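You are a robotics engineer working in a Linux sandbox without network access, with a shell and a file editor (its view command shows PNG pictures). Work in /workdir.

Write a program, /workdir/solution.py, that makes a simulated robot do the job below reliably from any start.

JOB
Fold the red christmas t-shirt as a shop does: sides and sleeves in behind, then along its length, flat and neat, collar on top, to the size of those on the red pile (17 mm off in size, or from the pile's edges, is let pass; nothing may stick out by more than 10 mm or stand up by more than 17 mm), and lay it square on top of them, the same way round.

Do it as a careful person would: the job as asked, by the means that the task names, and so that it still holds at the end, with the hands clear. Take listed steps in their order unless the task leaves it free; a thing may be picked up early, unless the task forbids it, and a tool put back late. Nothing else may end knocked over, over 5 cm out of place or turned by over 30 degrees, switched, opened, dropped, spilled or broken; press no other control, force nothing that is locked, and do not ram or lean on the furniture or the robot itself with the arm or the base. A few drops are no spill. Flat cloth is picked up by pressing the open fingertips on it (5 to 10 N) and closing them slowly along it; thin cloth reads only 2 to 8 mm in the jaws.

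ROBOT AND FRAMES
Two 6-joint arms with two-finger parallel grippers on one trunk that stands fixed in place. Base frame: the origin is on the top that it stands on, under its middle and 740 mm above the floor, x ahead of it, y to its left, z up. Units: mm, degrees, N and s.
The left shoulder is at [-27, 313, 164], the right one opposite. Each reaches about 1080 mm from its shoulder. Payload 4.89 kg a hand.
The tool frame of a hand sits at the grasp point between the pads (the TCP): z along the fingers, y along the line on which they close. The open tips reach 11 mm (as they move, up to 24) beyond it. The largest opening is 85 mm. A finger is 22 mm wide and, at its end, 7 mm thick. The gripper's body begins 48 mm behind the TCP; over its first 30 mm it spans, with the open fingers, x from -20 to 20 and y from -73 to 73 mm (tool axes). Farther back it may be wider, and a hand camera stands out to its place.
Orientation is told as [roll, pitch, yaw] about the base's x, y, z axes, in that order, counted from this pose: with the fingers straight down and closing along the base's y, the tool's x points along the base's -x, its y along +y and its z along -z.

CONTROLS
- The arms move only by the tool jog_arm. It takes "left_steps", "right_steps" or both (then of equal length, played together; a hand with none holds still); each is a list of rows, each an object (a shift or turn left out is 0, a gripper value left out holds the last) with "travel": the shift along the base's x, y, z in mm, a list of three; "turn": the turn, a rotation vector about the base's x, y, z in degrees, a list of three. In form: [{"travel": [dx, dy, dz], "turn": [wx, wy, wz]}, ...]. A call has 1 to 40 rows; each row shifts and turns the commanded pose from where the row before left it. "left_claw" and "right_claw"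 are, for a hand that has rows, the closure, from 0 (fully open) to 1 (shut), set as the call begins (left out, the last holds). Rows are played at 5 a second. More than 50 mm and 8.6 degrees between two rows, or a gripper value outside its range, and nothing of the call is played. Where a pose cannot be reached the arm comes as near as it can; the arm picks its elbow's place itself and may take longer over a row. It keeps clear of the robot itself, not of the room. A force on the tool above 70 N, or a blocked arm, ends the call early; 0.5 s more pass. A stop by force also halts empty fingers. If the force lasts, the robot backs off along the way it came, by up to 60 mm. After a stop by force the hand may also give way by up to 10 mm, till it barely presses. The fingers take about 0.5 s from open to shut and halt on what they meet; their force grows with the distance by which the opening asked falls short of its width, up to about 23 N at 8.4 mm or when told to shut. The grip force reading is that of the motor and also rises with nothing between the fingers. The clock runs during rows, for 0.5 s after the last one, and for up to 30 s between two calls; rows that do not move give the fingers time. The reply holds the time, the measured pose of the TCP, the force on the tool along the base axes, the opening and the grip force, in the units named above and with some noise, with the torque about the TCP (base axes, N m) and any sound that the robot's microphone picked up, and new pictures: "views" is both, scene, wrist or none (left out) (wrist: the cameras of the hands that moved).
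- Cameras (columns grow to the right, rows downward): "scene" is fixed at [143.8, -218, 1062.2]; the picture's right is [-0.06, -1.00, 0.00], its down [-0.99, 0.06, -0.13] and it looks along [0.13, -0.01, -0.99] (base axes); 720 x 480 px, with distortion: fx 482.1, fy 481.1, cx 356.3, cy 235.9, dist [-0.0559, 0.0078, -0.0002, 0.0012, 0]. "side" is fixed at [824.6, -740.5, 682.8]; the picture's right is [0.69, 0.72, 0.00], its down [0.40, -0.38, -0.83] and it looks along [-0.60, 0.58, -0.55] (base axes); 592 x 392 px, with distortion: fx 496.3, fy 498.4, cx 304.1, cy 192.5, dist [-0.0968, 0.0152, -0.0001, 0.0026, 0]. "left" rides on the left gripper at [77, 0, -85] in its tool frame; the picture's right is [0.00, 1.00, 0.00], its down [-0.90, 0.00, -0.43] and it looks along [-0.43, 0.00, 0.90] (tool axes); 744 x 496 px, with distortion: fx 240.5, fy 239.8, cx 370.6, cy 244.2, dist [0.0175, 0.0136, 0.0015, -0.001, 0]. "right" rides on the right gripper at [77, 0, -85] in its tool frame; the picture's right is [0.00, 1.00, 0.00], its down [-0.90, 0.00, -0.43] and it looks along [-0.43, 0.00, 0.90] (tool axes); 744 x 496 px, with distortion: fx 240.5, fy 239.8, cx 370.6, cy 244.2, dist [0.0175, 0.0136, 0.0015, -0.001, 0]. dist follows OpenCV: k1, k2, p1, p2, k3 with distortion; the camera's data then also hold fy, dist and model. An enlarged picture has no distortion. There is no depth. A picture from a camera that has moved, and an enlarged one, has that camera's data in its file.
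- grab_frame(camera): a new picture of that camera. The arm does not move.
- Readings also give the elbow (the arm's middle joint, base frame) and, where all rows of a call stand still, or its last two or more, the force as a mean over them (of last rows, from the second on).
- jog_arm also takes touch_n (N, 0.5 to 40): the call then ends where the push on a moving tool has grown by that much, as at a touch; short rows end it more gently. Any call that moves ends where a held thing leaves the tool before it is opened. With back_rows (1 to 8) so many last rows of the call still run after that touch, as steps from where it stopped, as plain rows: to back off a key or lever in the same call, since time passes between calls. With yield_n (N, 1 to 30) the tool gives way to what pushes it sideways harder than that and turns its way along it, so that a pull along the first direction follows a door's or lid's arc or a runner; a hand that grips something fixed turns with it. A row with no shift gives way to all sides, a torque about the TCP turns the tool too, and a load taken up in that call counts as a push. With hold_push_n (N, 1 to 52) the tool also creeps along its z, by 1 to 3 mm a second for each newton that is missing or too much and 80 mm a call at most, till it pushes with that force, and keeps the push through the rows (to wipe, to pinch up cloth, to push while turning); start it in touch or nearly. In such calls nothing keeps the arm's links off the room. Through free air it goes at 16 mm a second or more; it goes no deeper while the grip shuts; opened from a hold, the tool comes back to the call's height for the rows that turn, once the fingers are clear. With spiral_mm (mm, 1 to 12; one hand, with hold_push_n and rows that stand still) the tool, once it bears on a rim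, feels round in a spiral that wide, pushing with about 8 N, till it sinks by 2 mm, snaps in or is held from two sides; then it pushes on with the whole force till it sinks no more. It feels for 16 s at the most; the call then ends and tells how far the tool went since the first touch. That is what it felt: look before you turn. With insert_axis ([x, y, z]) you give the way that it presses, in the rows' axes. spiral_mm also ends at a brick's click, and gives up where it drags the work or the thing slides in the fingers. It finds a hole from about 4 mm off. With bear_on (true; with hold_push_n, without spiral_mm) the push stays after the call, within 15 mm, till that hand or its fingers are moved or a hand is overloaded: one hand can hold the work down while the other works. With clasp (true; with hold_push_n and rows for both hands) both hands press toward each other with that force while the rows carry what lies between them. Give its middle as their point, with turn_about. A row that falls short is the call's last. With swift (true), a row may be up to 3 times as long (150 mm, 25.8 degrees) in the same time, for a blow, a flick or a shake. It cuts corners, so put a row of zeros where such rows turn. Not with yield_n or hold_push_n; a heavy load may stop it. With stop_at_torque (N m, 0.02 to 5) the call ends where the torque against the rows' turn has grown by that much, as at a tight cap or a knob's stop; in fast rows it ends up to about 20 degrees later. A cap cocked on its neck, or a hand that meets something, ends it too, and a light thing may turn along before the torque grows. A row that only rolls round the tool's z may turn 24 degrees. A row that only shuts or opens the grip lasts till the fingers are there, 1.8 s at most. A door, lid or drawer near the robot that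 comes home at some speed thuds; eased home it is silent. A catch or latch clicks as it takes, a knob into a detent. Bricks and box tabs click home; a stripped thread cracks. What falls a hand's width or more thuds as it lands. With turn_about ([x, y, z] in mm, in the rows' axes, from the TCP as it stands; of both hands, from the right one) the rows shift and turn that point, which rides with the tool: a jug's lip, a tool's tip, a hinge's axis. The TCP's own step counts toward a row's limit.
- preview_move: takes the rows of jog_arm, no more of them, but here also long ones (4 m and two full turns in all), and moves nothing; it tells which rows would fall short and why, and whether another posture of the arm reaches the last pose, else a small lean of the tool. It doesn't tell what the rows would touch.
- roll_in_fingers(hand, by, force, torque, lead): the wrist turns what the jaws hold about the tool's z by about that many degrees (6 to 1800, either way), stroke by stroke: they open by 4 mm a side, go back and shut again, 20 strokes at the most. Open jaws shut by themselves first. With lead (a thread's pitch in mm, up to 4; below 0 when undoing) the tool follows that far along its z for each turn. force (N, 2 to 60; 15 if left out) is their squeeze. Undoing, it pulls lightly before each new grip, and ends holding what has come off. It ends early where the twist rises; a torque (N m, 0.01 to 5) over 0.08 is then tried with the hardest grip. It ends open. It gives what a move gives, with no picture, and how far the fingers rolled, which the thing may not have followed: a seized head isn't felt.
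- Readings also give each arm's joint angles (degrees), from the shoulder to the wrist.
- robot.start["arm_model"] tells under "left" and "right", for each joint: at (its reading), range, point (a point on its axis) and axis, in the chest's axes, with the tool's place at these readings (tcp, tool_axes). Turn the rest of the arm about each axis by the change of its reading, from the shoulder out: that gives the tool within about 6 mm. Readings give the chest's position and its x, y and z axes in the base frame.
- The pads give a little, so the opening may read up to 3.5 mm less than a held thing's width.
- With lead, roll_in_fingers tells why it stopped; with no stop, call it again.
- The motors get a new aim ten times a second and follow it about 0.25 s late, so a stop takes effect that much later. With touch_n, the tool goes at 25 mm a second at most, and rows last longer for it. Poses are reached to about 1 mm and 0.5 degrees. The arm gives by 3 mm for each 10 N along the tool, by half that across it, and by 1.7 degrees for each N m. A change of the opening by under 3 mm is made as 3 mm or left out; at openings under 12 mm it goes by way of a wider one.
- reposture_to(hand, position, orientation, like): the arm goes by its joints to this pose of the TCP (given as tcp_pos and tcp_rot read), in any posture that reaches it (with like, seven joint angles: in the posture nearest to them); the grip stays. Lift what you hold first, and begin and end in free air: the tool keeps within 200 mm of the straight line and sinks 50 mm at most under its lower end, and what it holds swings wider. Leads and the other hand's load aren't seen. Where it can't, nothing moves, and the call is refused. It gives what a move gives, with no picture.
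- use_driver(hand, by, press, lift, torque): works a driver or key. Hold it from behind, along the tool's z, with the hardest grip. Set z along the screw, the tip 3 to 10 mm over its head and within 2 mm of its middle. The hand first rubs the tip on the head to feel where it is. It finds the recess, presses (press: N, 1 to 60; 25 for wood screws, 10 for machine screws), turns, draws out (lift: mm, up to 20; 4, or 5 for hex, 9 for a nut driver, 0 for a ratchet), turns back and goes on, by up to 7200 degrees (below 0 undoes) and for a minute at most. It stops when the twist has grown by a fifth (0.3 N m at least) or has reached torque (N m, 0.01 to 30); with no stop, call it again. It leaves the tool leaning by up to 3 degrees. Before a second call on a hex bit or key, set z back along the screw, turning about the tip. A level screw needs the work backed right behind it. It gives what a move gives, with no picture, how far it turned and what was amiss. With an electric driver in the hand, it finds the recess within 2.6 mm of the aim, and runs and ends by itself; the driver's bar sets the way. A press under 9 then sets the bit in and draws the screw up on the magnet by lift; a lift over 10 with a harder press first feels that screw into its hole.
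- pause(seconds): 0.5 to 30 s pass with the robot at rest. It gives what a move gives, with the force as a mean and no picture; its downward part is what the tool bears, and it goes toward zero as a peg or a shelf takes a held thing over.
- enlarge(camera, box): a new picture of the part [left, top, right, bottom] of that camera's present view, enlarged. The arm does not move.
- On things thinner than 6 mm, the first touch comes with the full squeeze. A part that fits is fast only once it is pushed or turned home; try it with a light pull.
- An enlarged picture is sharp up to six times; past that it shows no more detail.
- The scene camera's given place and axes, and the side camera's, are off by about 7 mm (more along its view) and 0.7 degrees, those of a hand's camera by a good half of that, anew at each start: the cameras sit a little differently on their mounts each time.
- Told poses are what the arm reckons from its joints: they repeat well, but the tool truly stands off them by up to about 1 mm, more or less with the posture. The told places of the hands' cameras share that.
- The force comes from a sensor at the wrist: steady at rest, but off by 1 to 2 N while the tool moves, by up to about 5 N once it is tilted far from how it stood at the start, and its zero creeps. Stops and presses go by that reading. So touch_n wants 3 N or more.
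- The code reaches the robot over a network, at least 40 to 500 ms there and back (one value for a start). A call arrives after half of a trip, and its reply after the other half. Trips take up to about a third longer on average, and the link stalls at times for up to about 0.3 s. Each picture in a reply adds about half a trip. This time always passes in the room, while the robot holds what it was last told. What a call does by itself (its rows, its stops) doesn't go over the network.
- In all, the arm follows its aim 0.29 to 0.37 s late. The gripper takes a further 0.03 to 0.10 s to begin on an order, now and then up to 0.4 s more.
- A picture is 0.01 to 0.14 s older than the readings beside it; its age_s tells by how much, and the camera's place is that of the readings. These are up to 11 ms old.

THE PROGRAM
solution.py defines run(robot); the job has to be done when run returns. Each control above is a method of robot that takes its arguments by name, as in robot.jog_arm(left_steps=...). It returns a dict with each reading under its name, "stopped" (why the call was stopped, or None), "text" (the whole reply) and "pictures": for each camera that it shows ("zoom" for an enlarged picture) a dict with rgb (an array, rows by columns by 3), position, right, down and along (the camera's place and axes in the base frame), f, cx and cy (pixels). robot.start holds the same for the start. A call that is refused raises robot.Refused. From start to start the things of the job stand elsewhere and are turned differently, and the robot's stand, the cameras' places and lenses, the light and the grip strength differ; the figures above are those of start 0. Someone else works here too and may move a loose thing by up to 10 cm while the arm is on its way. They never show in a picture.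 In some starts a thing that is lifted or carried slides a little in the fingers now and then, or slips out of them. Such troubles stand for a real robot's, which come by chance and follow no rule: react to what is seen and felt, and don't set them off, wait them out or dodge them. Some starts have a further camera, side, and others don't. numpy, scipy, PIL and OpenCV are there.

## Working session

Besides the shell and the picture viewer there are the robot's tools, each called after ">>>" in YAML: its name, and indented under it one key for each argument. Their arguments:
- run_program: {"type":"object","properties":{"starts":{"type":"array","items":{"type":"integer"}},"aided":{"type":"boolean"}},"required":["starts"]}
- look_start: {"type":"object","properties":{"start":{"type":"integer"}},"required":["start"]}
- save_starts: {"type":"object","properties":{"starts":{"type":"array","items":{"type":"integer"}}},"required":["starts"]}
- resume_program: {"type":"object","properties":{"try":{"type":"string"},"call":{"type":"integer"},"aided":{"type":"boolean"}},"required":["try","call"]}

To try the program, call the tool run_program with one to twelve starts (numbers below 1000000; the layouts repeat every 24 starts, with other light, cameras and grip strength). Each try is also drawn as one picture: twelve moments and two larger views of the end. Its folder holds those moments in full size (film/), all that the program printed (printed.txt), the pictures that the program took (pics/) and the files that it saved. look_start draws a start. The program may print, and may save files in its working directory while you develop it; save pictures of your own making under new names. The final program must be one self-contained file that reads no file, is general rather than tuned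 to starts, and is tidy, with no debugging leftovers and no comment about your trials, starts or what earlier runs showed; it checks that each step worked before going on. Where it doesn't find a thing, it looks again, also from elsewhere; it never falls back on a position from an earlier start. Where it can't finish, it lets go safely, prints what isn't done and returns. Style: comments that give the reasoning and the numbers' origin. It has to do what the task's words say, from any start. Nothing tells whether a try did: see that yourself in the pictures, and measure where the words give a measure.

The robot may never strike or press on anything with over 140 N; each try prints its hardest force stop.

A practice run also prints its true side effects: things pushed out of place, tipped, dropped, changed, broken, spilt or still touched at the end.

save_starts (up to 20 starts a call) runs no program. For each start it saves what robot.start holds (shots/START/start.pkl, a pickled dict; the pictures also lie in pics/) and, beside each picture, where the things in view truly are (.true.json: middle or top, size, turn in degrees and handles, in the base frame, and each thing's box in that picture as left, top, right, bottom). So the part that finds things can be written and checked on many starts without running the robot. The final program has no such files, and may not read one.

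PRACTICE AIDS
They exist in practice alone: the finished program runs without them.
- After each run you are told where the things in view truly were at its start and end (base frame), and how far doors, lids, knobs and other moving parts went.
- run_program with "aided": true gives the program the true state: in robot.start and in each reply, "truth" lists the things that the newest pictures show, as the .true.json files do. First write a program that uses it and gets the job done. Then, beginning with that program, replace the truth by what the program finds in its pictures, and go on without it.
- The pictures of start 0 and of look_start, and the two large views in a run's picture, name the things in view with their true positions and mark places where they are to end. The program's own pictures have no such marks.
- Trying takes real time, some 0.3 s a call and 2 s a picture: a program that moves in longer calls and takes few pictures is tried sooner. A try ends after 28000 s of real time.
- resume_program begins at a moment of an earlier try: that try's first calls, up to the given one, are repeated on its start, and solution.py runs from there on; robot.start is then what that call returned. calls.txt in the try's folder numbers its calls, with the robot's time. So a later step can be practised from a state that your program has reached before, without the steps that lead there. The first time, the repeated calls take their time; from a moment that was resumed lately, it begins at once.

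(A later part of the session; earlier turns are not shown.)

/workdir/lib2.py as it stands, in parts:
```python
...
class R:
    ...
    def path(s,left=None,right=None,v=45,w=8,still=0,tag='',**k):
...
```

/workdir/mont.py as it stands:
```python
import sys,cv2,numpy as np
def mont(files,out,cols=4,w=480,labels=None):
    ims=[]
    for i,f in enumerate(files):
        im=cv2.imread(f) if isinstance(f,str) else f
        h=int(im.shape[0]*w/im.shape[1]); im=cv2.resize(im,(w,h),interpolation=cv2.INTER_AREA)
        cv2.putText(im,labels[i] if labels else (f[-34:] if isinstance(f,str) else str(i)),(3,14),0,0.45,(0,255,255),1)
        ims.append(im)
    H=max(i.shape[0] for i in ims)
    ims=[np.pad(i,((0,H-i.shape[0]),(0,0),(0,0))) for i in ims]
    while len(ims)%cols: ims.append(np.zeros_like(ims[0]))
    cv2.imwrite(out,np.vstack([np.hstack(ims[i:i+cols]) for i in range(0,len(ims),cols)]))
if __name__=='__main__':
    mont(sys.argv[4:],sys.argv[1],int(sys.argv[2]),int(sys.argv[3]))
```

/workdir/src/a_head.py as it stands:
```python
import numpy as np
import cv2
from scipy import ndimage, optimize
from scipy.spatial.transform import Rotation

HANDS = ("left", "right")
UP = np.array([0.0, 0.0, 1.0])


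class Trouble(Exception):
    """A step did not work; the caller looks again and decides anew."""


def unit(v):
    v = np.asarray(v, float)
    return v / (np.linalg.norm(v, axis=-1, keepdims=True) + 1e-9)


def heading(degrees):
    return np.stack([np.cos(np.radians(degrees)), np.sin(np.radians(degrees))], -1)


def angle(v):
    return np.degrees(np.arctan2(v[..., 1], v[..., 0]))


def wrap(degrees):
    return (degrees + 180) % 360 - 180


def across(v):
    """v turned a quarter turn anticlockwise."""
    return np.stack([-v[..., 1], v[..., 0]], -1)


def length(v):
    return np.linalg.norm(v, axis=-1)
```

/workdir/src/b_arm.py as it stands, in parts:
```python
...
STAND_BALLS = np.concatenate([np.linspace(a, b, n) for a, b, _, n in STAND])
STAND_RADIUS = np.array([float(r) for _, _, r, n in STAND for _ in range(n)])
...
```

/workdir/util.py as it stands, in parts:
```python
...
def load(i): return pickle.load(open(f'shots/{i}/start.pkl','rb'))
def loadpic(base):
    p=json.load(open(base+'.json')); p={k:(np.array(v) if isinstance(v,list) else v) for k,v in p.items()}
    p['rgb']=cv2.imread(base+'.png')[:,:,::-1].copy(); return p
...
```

```bash
cd /workdir; cat > src/d_see.py <<'E'
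# ---------------------------------------------------------------------------
# Seeing. Pictures are redrawn as maps of a level plane, in base coordinates.
# ---------------------------------------------------------------------------

CELL = 1.5                      # mm; about a hand camera's pixel from 360 mm
MAP = np.stack(np.meshgrid(np.arange(-150, 720, CELL), np.arange(-680, 680, CELL), indexing="ij"), -1)
SPACING = 4.0                   # mm between the points of an outline


class Frame:
    """A place and a direction on the table: w counts along it, u to its right."""

    def __init__(self, origin, axis):
        self.origin, self.axis = np.array(origin, float), unit(axis)
        self.right = -across(self.axis)

    def __call__(self, u, w):
        return self.origin + np.multiply.outer(u, self.right) + np.multiply.outer(w, self.axis)

    def local(self, points):
        return (points - self.origin) @ np.stack([self.right, self.axis], -1)


class Box(Frame):
    """The smallest rectangle round some points, its axis nearest to `hint`."""

    def __init__(self, points, hint):
        turn = cv2.minAreaRect(points.astype(np.float32))[2]
        axes = heading(turn + 90.0 * np.arange(4))
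        super().__init__((0, 0), axes[np.argmax(axes @ hint)])
        inside = self.local(points)
        self.origin = self(*(inside.min(0) + inside.max(0)) / 2)
        self.size = np.ptp(inside, axis=0)

    def corners(self, margin=0.0):
        return self(*(np.array([[-1, -1], [1, -1], [1, 1], [-1, 1]]) * (self.size / 2 + margin)).T)

    def distance(self, points):
        """How far points lie outside the rectangle (below 0 inside)."""
        out = np.abs(self.local(points)) - self.size / 2
        return length(np.maximum(out, 0)) + np.minimum(out.max(-1), 0)


def cells(points):
    """Points as OpenCV wants them on a map."""
    return np.round((points - MAP[0, 0]) / CELL)[..., ::-1].astype(np.int32)


def filled(polygon):
    return cv2.fillPoly(np.zeros(MAP.shape[:2], np.uint8), [cells(polygon)], 1) > 0


def resampled(loop):
    """A closed line as evenly spaced points, anticlockwise."""
    if (across(loop) * np.roll(loop, -1, 0)).sum() < 0:
        loop = loop[::-1]
    loop = np.r_[loop, loop[:1]]
    arc = np.r_[0, np.cumsum(length(np.diff(loop, axis=0)))]
    steps = np.arange(0, arc[-1] - SPACING / 2, SPACING)
    return np.stack([np.interp(steps, arc, loop[:, k]) for k in (0, 1)], -1)


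def outward(loop, reach=2):
    return -across(unit(np.roll(loop, -reach, 0) - np.roll(loop, reach, 0)))


def outlines(mask, least_area):
    """The outlines of a mask's patches, largest first."""
    found = cv2.findContours(mask.astype(np.uint8), cv2.RETR_EXTERNAL, cv2.CHAIN_APPROX_NONE)[0]
    loops = []
    for contour in sorted(found, key=cv2.contourArea, reverse=True):
        if cv2.contourArea(contour) * CELL ** 2 >= least_area:
            loop = MAP[contour[:, 0, 1], contour[:, 0, 0]]
            loop = resampled(ndimage.gaussian_filter1d(loop, 1.0, axis=0, mode="wrap"))
            loops.append(loop + outward(loop) * CELL / 2)   # the contour runs through the last cells inside
    return loops


def redness(rgb):
    """About 0.7 on the cloth and near 0 on the table, in light and shade alike."""
    return (rgb[..., 0] - rgb[..., 1:].max(-1)) / (rgb[..., 0] + 8)


RED = 0.3                       # the redness of an even mix of cloth and table


class View:
    """A picture with its camera; `mount` corrects the camera's told place
    (mm) and axes (degrees), and `balls` are the robot's links at the time."""

    def __init__(self, picture, mount=np.zeros(6), balls=STAND_BALLS, radii=STAND_RADIUS):
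        self.picture, self.balls, self.radii = picture, balls, radii
        axes = np.stack([picture[k] for k in ("right", "down", "along")], -1)
        self.place = picture["position"] + axes @ mount[:3]
        self.axes = axes @ Rotation.from_rotvec(mount[3:], degrees=True).as_matrix()
        self.maps = {}

    def pixels(self, points, z):
        p = self.picture
        ray = ((points - self.place[:2]) @ self.axes[:2] + (z - self.place[2]) * self.axes[2]).astype(np.float32)
        x, y = (ray[..., k] / np.maximum(ray[..., 2], 1) for k in (0, 1))
        k1, k2, p1, p2, k3 = p.get("dist", np.zeros(5))
        r2 = np.minimum(x * x + y * y, 5)
        scale = 1 + r2 * (k1 + r2 * (k2 + r2 * k3))
        return (p["f"] * (x * scale + 2 * p1 * x * y + p2 * (r2 + 2 * x * x)) + p["cx"],
                p.get("fy", p["f"]) * (y * scale + p1 * (r2 + 2 * y * y) + 2 * p2 * x * y) + p["cy"])

    def map(self, z):
        """The colours of the plane at height z; black outside the picture."""
        if z not in self.maps:
            columns, rows = (np.float32(v) for v in self.pixels(MAP, z))
            rgb = cv2.remap(np.float32(self.picture["rgb"]), columns, rows, cv2.INTER_LINEAR)
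            self.maps[z] = cv2.GaussianBlur(rgb, (0, 0), 0.8)
        return self.maps[z]

    def red(self, z):
        return ndimage.binary_opening(redness(self.map(z)) > RED)

    def shows(self, points, z):
        """Whether points are in the picture and not behind the robot."""
        columns, rows = self.pixels(points, z)
        height, width = self.picture["rgb"].shape[:2]
        rays = np.c_[points, np.full(len(points), z)] - self.place
        balls = self.balls - self.place
        depth = unit(rays) @ balls.T
        hidden = ((depth > self.radii + 40) & (depth < length(rays)[:, None])
                  & (length(balls) ** 2 - depth ** 2 < self.radii ** 2)).any(1)
        return ~hidden & (columns > 5) & (columns < width - 5) & (rows > 5) & (rows < height - 5)

    def onto(self, points, z, new_z):
        """Where points of the map at height z lie if they truly are at new_z."""
        return self.place[:2] + (points - self.place[:2]) * (new_z - self.place[2]) / (z - self.place[2])

    def trees(self, z):
        """The middles of the printed trees: green patches on a white disc."""
        rgb = self.map(z)
        green = (rgb[..., 1] - rgb[..., 0]) / (rgb[..., 1] + 8) > 0.13
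        green &= rgb[..., 1] > rgb[..., 2]
        labels, count = ndimage.label(ndimage.binary_closing(ndimage.binary_opening(green), iterations=5))
        areas = np.bincount(labels.ravel()) * CELL ** 2
        return [MAP[labels == k].mean(0) for k in range(1, count + 1) if 500 < areas[k] < 5000]


# ---------------------------------------------------------------------------
# The shirt and the pile
# ---------------------------------------------------------------------------

# Half of the shirt as it lies flat, measured in pictures: u from its middle
# line, w from its hem.
HEM_CORNER, ARMPIT, CUFF_CORNER = np.array([165.0, 0]), np.array([163.0, 255]), np.array([200.0, 242])
SLEEVE_TIP, SHOULDER, NECK = np.array([247.0, 325]), np.array([130.0, 385]), np.array([52.0, 420])
HALF = np.array([HEM_CORNER, ARMPIT, CUFF_CORNER, SLEEVE_TIP, SHOULDER, NECK, (28, 409), (0, 406)])
PATTERN = resampled(np.r_[HALF, HALF[-2::-1] * (-1, 1)])
PRINT_RADIUS, PRINT_W = 67.0, 265.0
FOLDED = np.array([189.0, 229.0])   # only to know the pile by; its size is then measured


def find_pile(view, z):
    """Among the printed trees, the one that a red rectangle surrounds best:
    (score from 0 to 1, the tree's place, the rectangle), or None."""
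    u, w = (g.ravel() for g in np.meshgrid(np.arange(-125, 126, 6.0), np.arange(-145, 146, 6.0)))
    tree_w = -45.0                  # the tree lies this far from the pile's middle, away from the collar
    out = np.maximum(np.abs(u) - FOLDED[0] / 2, np.abs(w) - FOLDED[1] / 2)
    disc = np.hypot(u, w - tree_w) - PRINT_RADIUS
    inside, outside = (out < -6) & (disc > 6) & (w < 90), (out > 8) | (disc < -8)
    red, best = view.red(z), None
    for tree in view.trees(z):
        for turn in range(0, 360, 4):
            frame = Frame(tree - tree_w * heading(turn), heading(turn))
            column, row = np.clip(cells(frame(u, w)), 0, np.array(red.shape[::-1]) - 1).T
            score = red[row, column][inside].mean() - red[row, column][outside].mean()
            if best is None or score > best[0]:
                best = score, tree, frame
    if best is None:
        return None
    return best[0], best[1], Box(best[2](*(FOLDED / 2 * [[-1, -1], [1, -1], [1, 1], [-1, 1]]).T), best[2].axis)


def fit_pattern(outline, seen):
    """Lay the flat pattern on an outline so that as much of it as possible
    agrees. Gives its frame and, for each of its points, how far off it is."""
    tree, normals, pattern_normals = spatial.cKDTree(outline), outward(outline), outward(PATTERN)

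    def compare(frame):
        points = frame(*PATTERN.T)
        turned = frame(*pattern_normals.T) - frame.origin
        off, nearest = tree.query(points)
        agrees = seen[nearest] & ((turned * normals[nearest]).sum(1) > 0.7)
        return points, nearest, np.where(agrees, off, 99)

    def settle(frame):
        for tolerance in (20, 14, 10, 7, 7):
            points, nearest, off = compare(frame)
            weight, normal, middle = np.exp(-(off / tolerance) ** 2 / 2), normals[nearest], points.mean(0)
            rows = np.c_[normal, (across(points - middle) * normal).sum(1) / 200]
            error = ((outline[nearest] - points) * normal).sum(1)
            step = np.linalg.solve((rows.T * weight) @ rows + 0.5 * np.eye(3), (rows.T * weight) @ error)
            frame = Frame(frame.origin + step[:2] + across(frame.origin - middle) * step[2] / 200,
                          frame.axis + across(frame.axis) * step[2] / 200)
        off = compare(frame)[2]
        stray = ~path.Path(PATTERN).contains_points(frame.local(outline)) if False else pattern_depth(frame.local(outline)) < -25
        return np.exp(-(off / 7) ** 2 / 2).sum() - 0.3 * stray.sum(), frame, off

    # Start wherever 160 mm of the outline look like the pattern round a corner.
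    window, count = np.arange(-20, 21), len(outline)
    pieces = (outline @ (1, 1j))[(np.arange(count)[:, None] + window) % count]
    middles = pieces.mean(1)
    pieces = pieces - middles[:, None]
    fits = []
    for corner in [c * (side, 1) for c in (HEM_CORNER, SLEEVE_TIP, NECK) for side in (-1, 1)]:
        piece = (PATTERN @ (1, 1j))[(np.argmin(length(PATTERN - corner)) + window) % len(PATTERN)]
        match = pieces @ np.conj(piece - piece.mean())
        misfit = (np.abs(pieces) ** 2).sum(1) - 2 * np.abs(match)
        dips = np.flatnonzero(misfit == ndimage.minimum_filter1d(misfit, 15, mode="wrap"))
        for k in dips[np.argsort(misfit[dips])][:4]:
            turn = match[k] / abs(match[k])
            origin = middles[k] - turn * piece.mean()
            fits.append(settle(Frame((origin.real, origin.imag), (-turn.imag, turn.real))))
    return max(fits, key=lambda fit: fit[0])[1:]


def depth_in(loop, points):
    """How far points lie inside an outline (below 0 outside)."""
    distance, nearest = spatial.cKDTree(loop).query(points)
    return distance * np.sign(((loop[nearest] - points) * outward(loop)[nearest]).sum(-1))


def pattern_depth(points):
    return depth_in(PATTERN, points)
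E
sed -i 's/stray = ~path.*else pattern_depth(frame.local(outline)) < -25/stray = depth_in(PATTERN, frame.local(outline)) < -25/' src/d_see.py; python3 - <<'E'
s=open('/workdir/src/d_see.py').read()
s=s[:s.index('\n\ndef pattern_depth')]+'\n'
open('/workdir/src/d_see.py','w').write(s+'\n')
E
sed -i 's/from scipy import ndimage, optimize$/from scipy import ndimage, optimize, spatial/' src/a_head.py
cat > t7.py <<'E'
exec(open('src/a_head.py').read()+open('src/b_arm.py').read()+open('src/d_see.py').read())
import glob,time
from util import loadpic
from mont import mont
def crop(im,c,half=300):
    j,i=cells(np.array(c)); h=int(half/CELL); im=np.pad(im,((h,h),(h,h),(0,0)))
    return np.ascontiguousarray(im[i:i+2*h,j:j+2*h][::-1,::-1,::-1])
ims=[];L=[]
for k in (16,40,64,88,20,8,13,0,6,19):
    fs=sorted(f for f in glob.glob(f'runs/012_start{k}/pics/*.png') if ('left' in f or 'right' in f) and '/000' not in f)
    for f in fs[1:4 if k in(8,20) else 3]:
        t=time.time(); v=View(loadpic(f[:-4])); red=v.red(3)
        pl=find_pile(v,42)
        if pl and pl[0]>.5: red&=~filled(cv2.convexHull(np.float32(np.r_[pl[2].corners(8),v.onto(pl[2].corners(8),42,3)]))[:,0])
        o=outlines(red,6000)[0]; seen=v.shows(o,3); t1=time.time()
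        fr,off=fit_pattern(o,seen); t2=time.time()
        im=np.uint8(v.map(3)).copy()
        for p,e in zip(cells(fr(*PATTERN.T)),off): cv2.circle(im,tuple(map(int,p)),1,(0,255,0) if e<8 else (0,0,255),-1)
        if pl: cv2.polylines(im,[cells(v.onto(pl[2].corners(),42,3))],True,(255,255,0))
        ims.append(crop(im,(o.min(0)+o.max(0))/2+[0,0],330)); L.append(f'{k} {f[-13:-4]} {pl[0] if pl else 0:.2f} {(off<8).mean():.2f} {t1-t:.2f} {t2-t1:.2f}')
mont(ims,'v/m.png',6,310,L)
E
python3 t7.py
```

```text
(no output)
```

View /workdir/v/m.png

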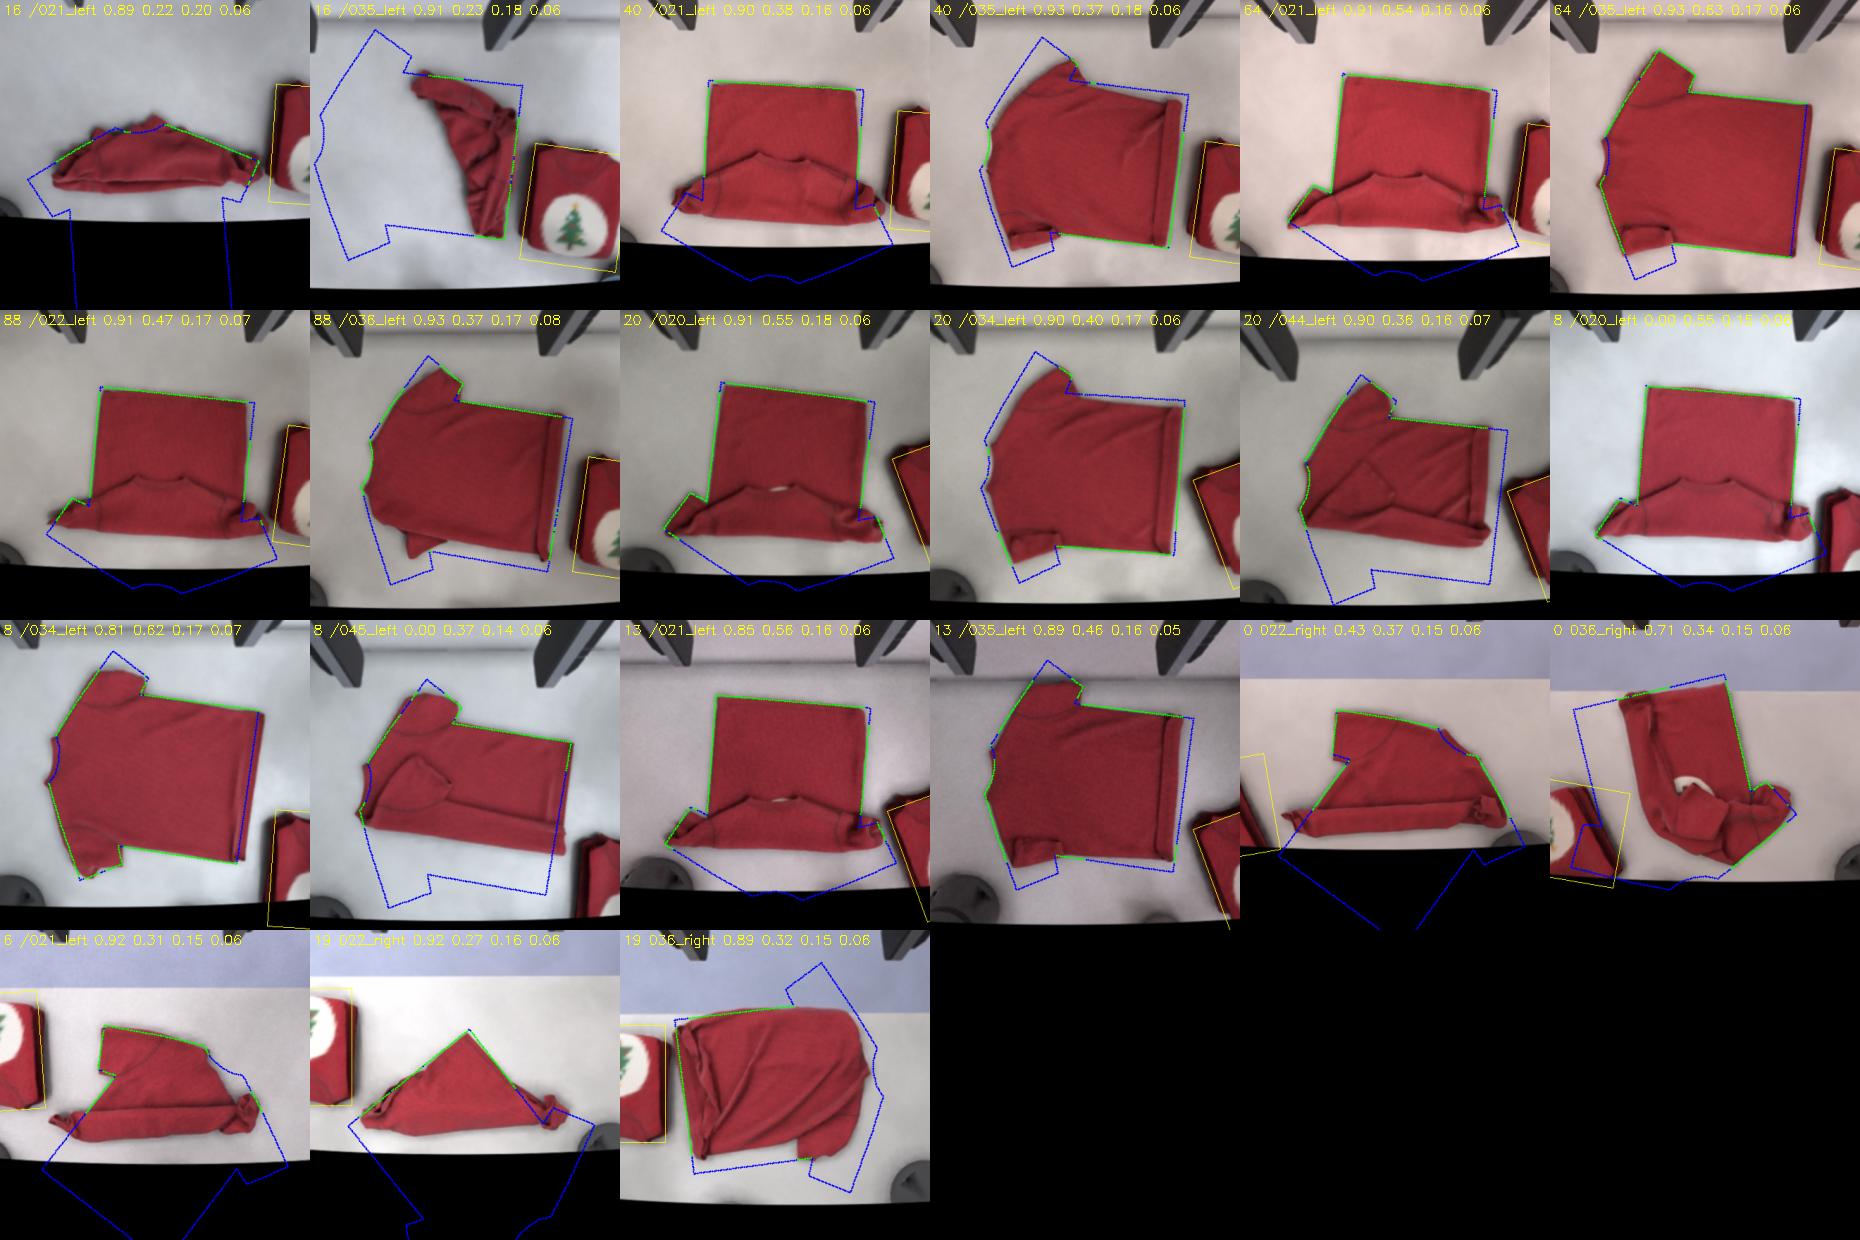

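```bash
cd /workdir; cat > t8.py <<'E'
exec(open('t7.py').read().split('ims=[]')[0])
for f in ('64/pics/035_left','8/pics/034_left','64/pics/021_left','20/pics/020_left','13/pics/021_left','0/pics/022_right'):
    v=View(loadpic('runs/012_start'+f)); red=v.red(3); o=min(outlines(red,30000),key=lambda o:abs(o[:,1].mean()-(100 if f[0]!='0' else -150)))
    fr,off=fit_pattern(o,v.shows(o,3)); q=cv2.approxPolyDP(np.float32(fr.local(o)),3,True)[:,0]
    print(f,str(q.round().astype(int).tolist()).replace(' ',''))
E
python3 t8.py; grep -A1 'hem_lay/release' runs/012_start64/log.txt | tail -1; python3 -c "
import json;print(json.dumps(json.load(open('/workdir/shots/8/pics/000_scene.true.json')))[:1500])"
```

```text
64/pics/035_left [[-162,-8],[123,-15],[163,-9],[164,245],[202,245],[242,323],[238,335],[179,369],[67,411],[39,426],[1,416],[-26,418],[-57,427],[-68,416],[-198,356],[-199,347],[-160,244],[-166,2]]
8/pics/034_left [[-232,326],[-239,301],[-215,287],[-205,244],[-198,241],[-167,247],[-161,244],[-163,35],[-161,7],[-152,-14],[125,-14],[157,-11],[162,13],[158,56],[164,238],[169,247],[185,246],[198,255],[208,298],[195,356],[155,376],[62,413],[43,426],[-13,417],[-51,428],[-69,414],[-176,369],[-213,346]]
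64/pics/021_left [[-212,281],[-213,265],[-197,229],[-190,223],[-171,225],[-166,220],[-161,101],[-149,6],[-121,0],[-66,-3],[-30,0],[65,-3],[148,3],[155,6],[161,25],[161,251],[167,260],[197,250],[213,262],[241,301],[247,332],[244,340],[194,326],[151,322],[131,324],[-44,310],[-127,310],[-195,292]]
20/pics/020_left [[-216,291],[-219,275],[-214,252],[-206,251],[-181,231],[-163,226],[-158,92],[-144,5],[-108,-1],[78,-2],[153,6],[160,46],[160,256],[164,260],[192,245],[206,251],[233,296],[243,331],[238,338],[42,313],[-105,308],[-152,299],[-183,301]]
13/pics/021_left [[-211,288],[-215,271],[-205,238],[-163,227],[-161,76],[-156,25],[-149,6],[-90,-1],[49,-2],[145,1],[160,6],[162,260],[168,263],[194,252],[202,253],[226,280],[244,311],[246,323],[243,326],[128,325],[8,315],[-120,313],[-182,301]]
0/pics/022_right [[-211,76],[-184,73],[-167,63],[-125,77],[-54,142],[86,253],[108,286],[181,325],[187,335],[184,347],[149,374],[72,408],[62,420],[2,419],[-33,427],[-55,412],[-157,376],[-209,348],[-246,317],[-191,234],[-161,244],[-161,130],[-196,99]]
    T [[471.0, -148.0, 22.0], [164.0, -107.0, 23.0], [205.0, 230.0, 15.0], [577.0, 170.0, 10.0]] [349.0, 274.0, 2.0] 0.9 23.0
{"time_s": 0.0, "things": [{"name": "red christmas t-shirt", "centre": [227.0, 110.0, 26.0], "corners": [[124.0, 166.0, 5.0], [151.0, 45.0, 31.0], [307.0, 1.0, 7.0], [281.0, 211.0, 8.0]], "top_z": 73.0, "own_corners": [[243.0, 100.0, 1.0], [221.0, 163.0, 1.0], [206.0, 202.0, 5.0], [278.0, 25.0, 1.0]], "lies_open": 0.24, "neck": [248.0, 223.0, 1.0], "box": [308, 260, 423, 342]}]}
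```

```bash
cd /workdir; ls; ls src runs; wc -l src/*.py *.py
```

```text
arm.py
e1.py
e10.py
e2.py
e3.py
e4.py
e5.py
e6.py
e7.py
e8.py
e9.py
fake.py
fit.pkl
fit0.py
fit1.py
fit2.py
last.sh
lg.py
lib0.py
lib1.py
lib2.py
mont.py
pics
runs
shots
solution.py
src
start0
t1.py
t2.py
t3.py
t4.py
t5.py
t6.py
t7.py
t8.py
util.py
v
runs:
003_start8
004_start8
004_start9
005_start0
005_start16
005_start20
006_start16
007_start16
007_start20
008_start14
008_start16
008_start20
008_start8
009_start0
009_start112
009_start136
009_start16
009_start40
009_start64
009_start88
010_start112
010_start136
010_start16
010_start160
010_start184
010_start20
010_start208
010_start232
010_start40
010_start44
010_start64
010_start88
011_start0
011_start1
011_start24
011_start25
011_start48
011_start49
012_start0
012_start13
012_start16
012_start19
012_start20
012_start24
012_start30
012_start40
012_start6
012_start64
012_start8
012_start88

src:
a_head.py
b_arm.py
c_move.py
d_see.py
dev.py
    38 src/a_head.py
   188 src/b_arm.py
   176 src/c_move.py
   227 src/d_see.py
    13 src/dev.py
    30 arm.py
    13 e1.py
   146 e10.py
    18 e2.py
    30 e3.py
     6 e4.py
    30 e5.py
    41 e6.py
    64 e7.py
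    84 e8.py
    28 e9.py
    22 fake.py
    15 fit0.py
    49 fit1.py
     5 fit2.py
     6 lg.py
    88 lib0.py
    86 lib1.py
   138 lib2.py
    14 mont.py
   561 solution.py
    13 t1.py
    13 t2.py
     4 t3.py
    22 t4.py
    26 t5.py
    13 t6.py
    21 t7.py
     5 t8.py
    20 util.py
  2253 total
```

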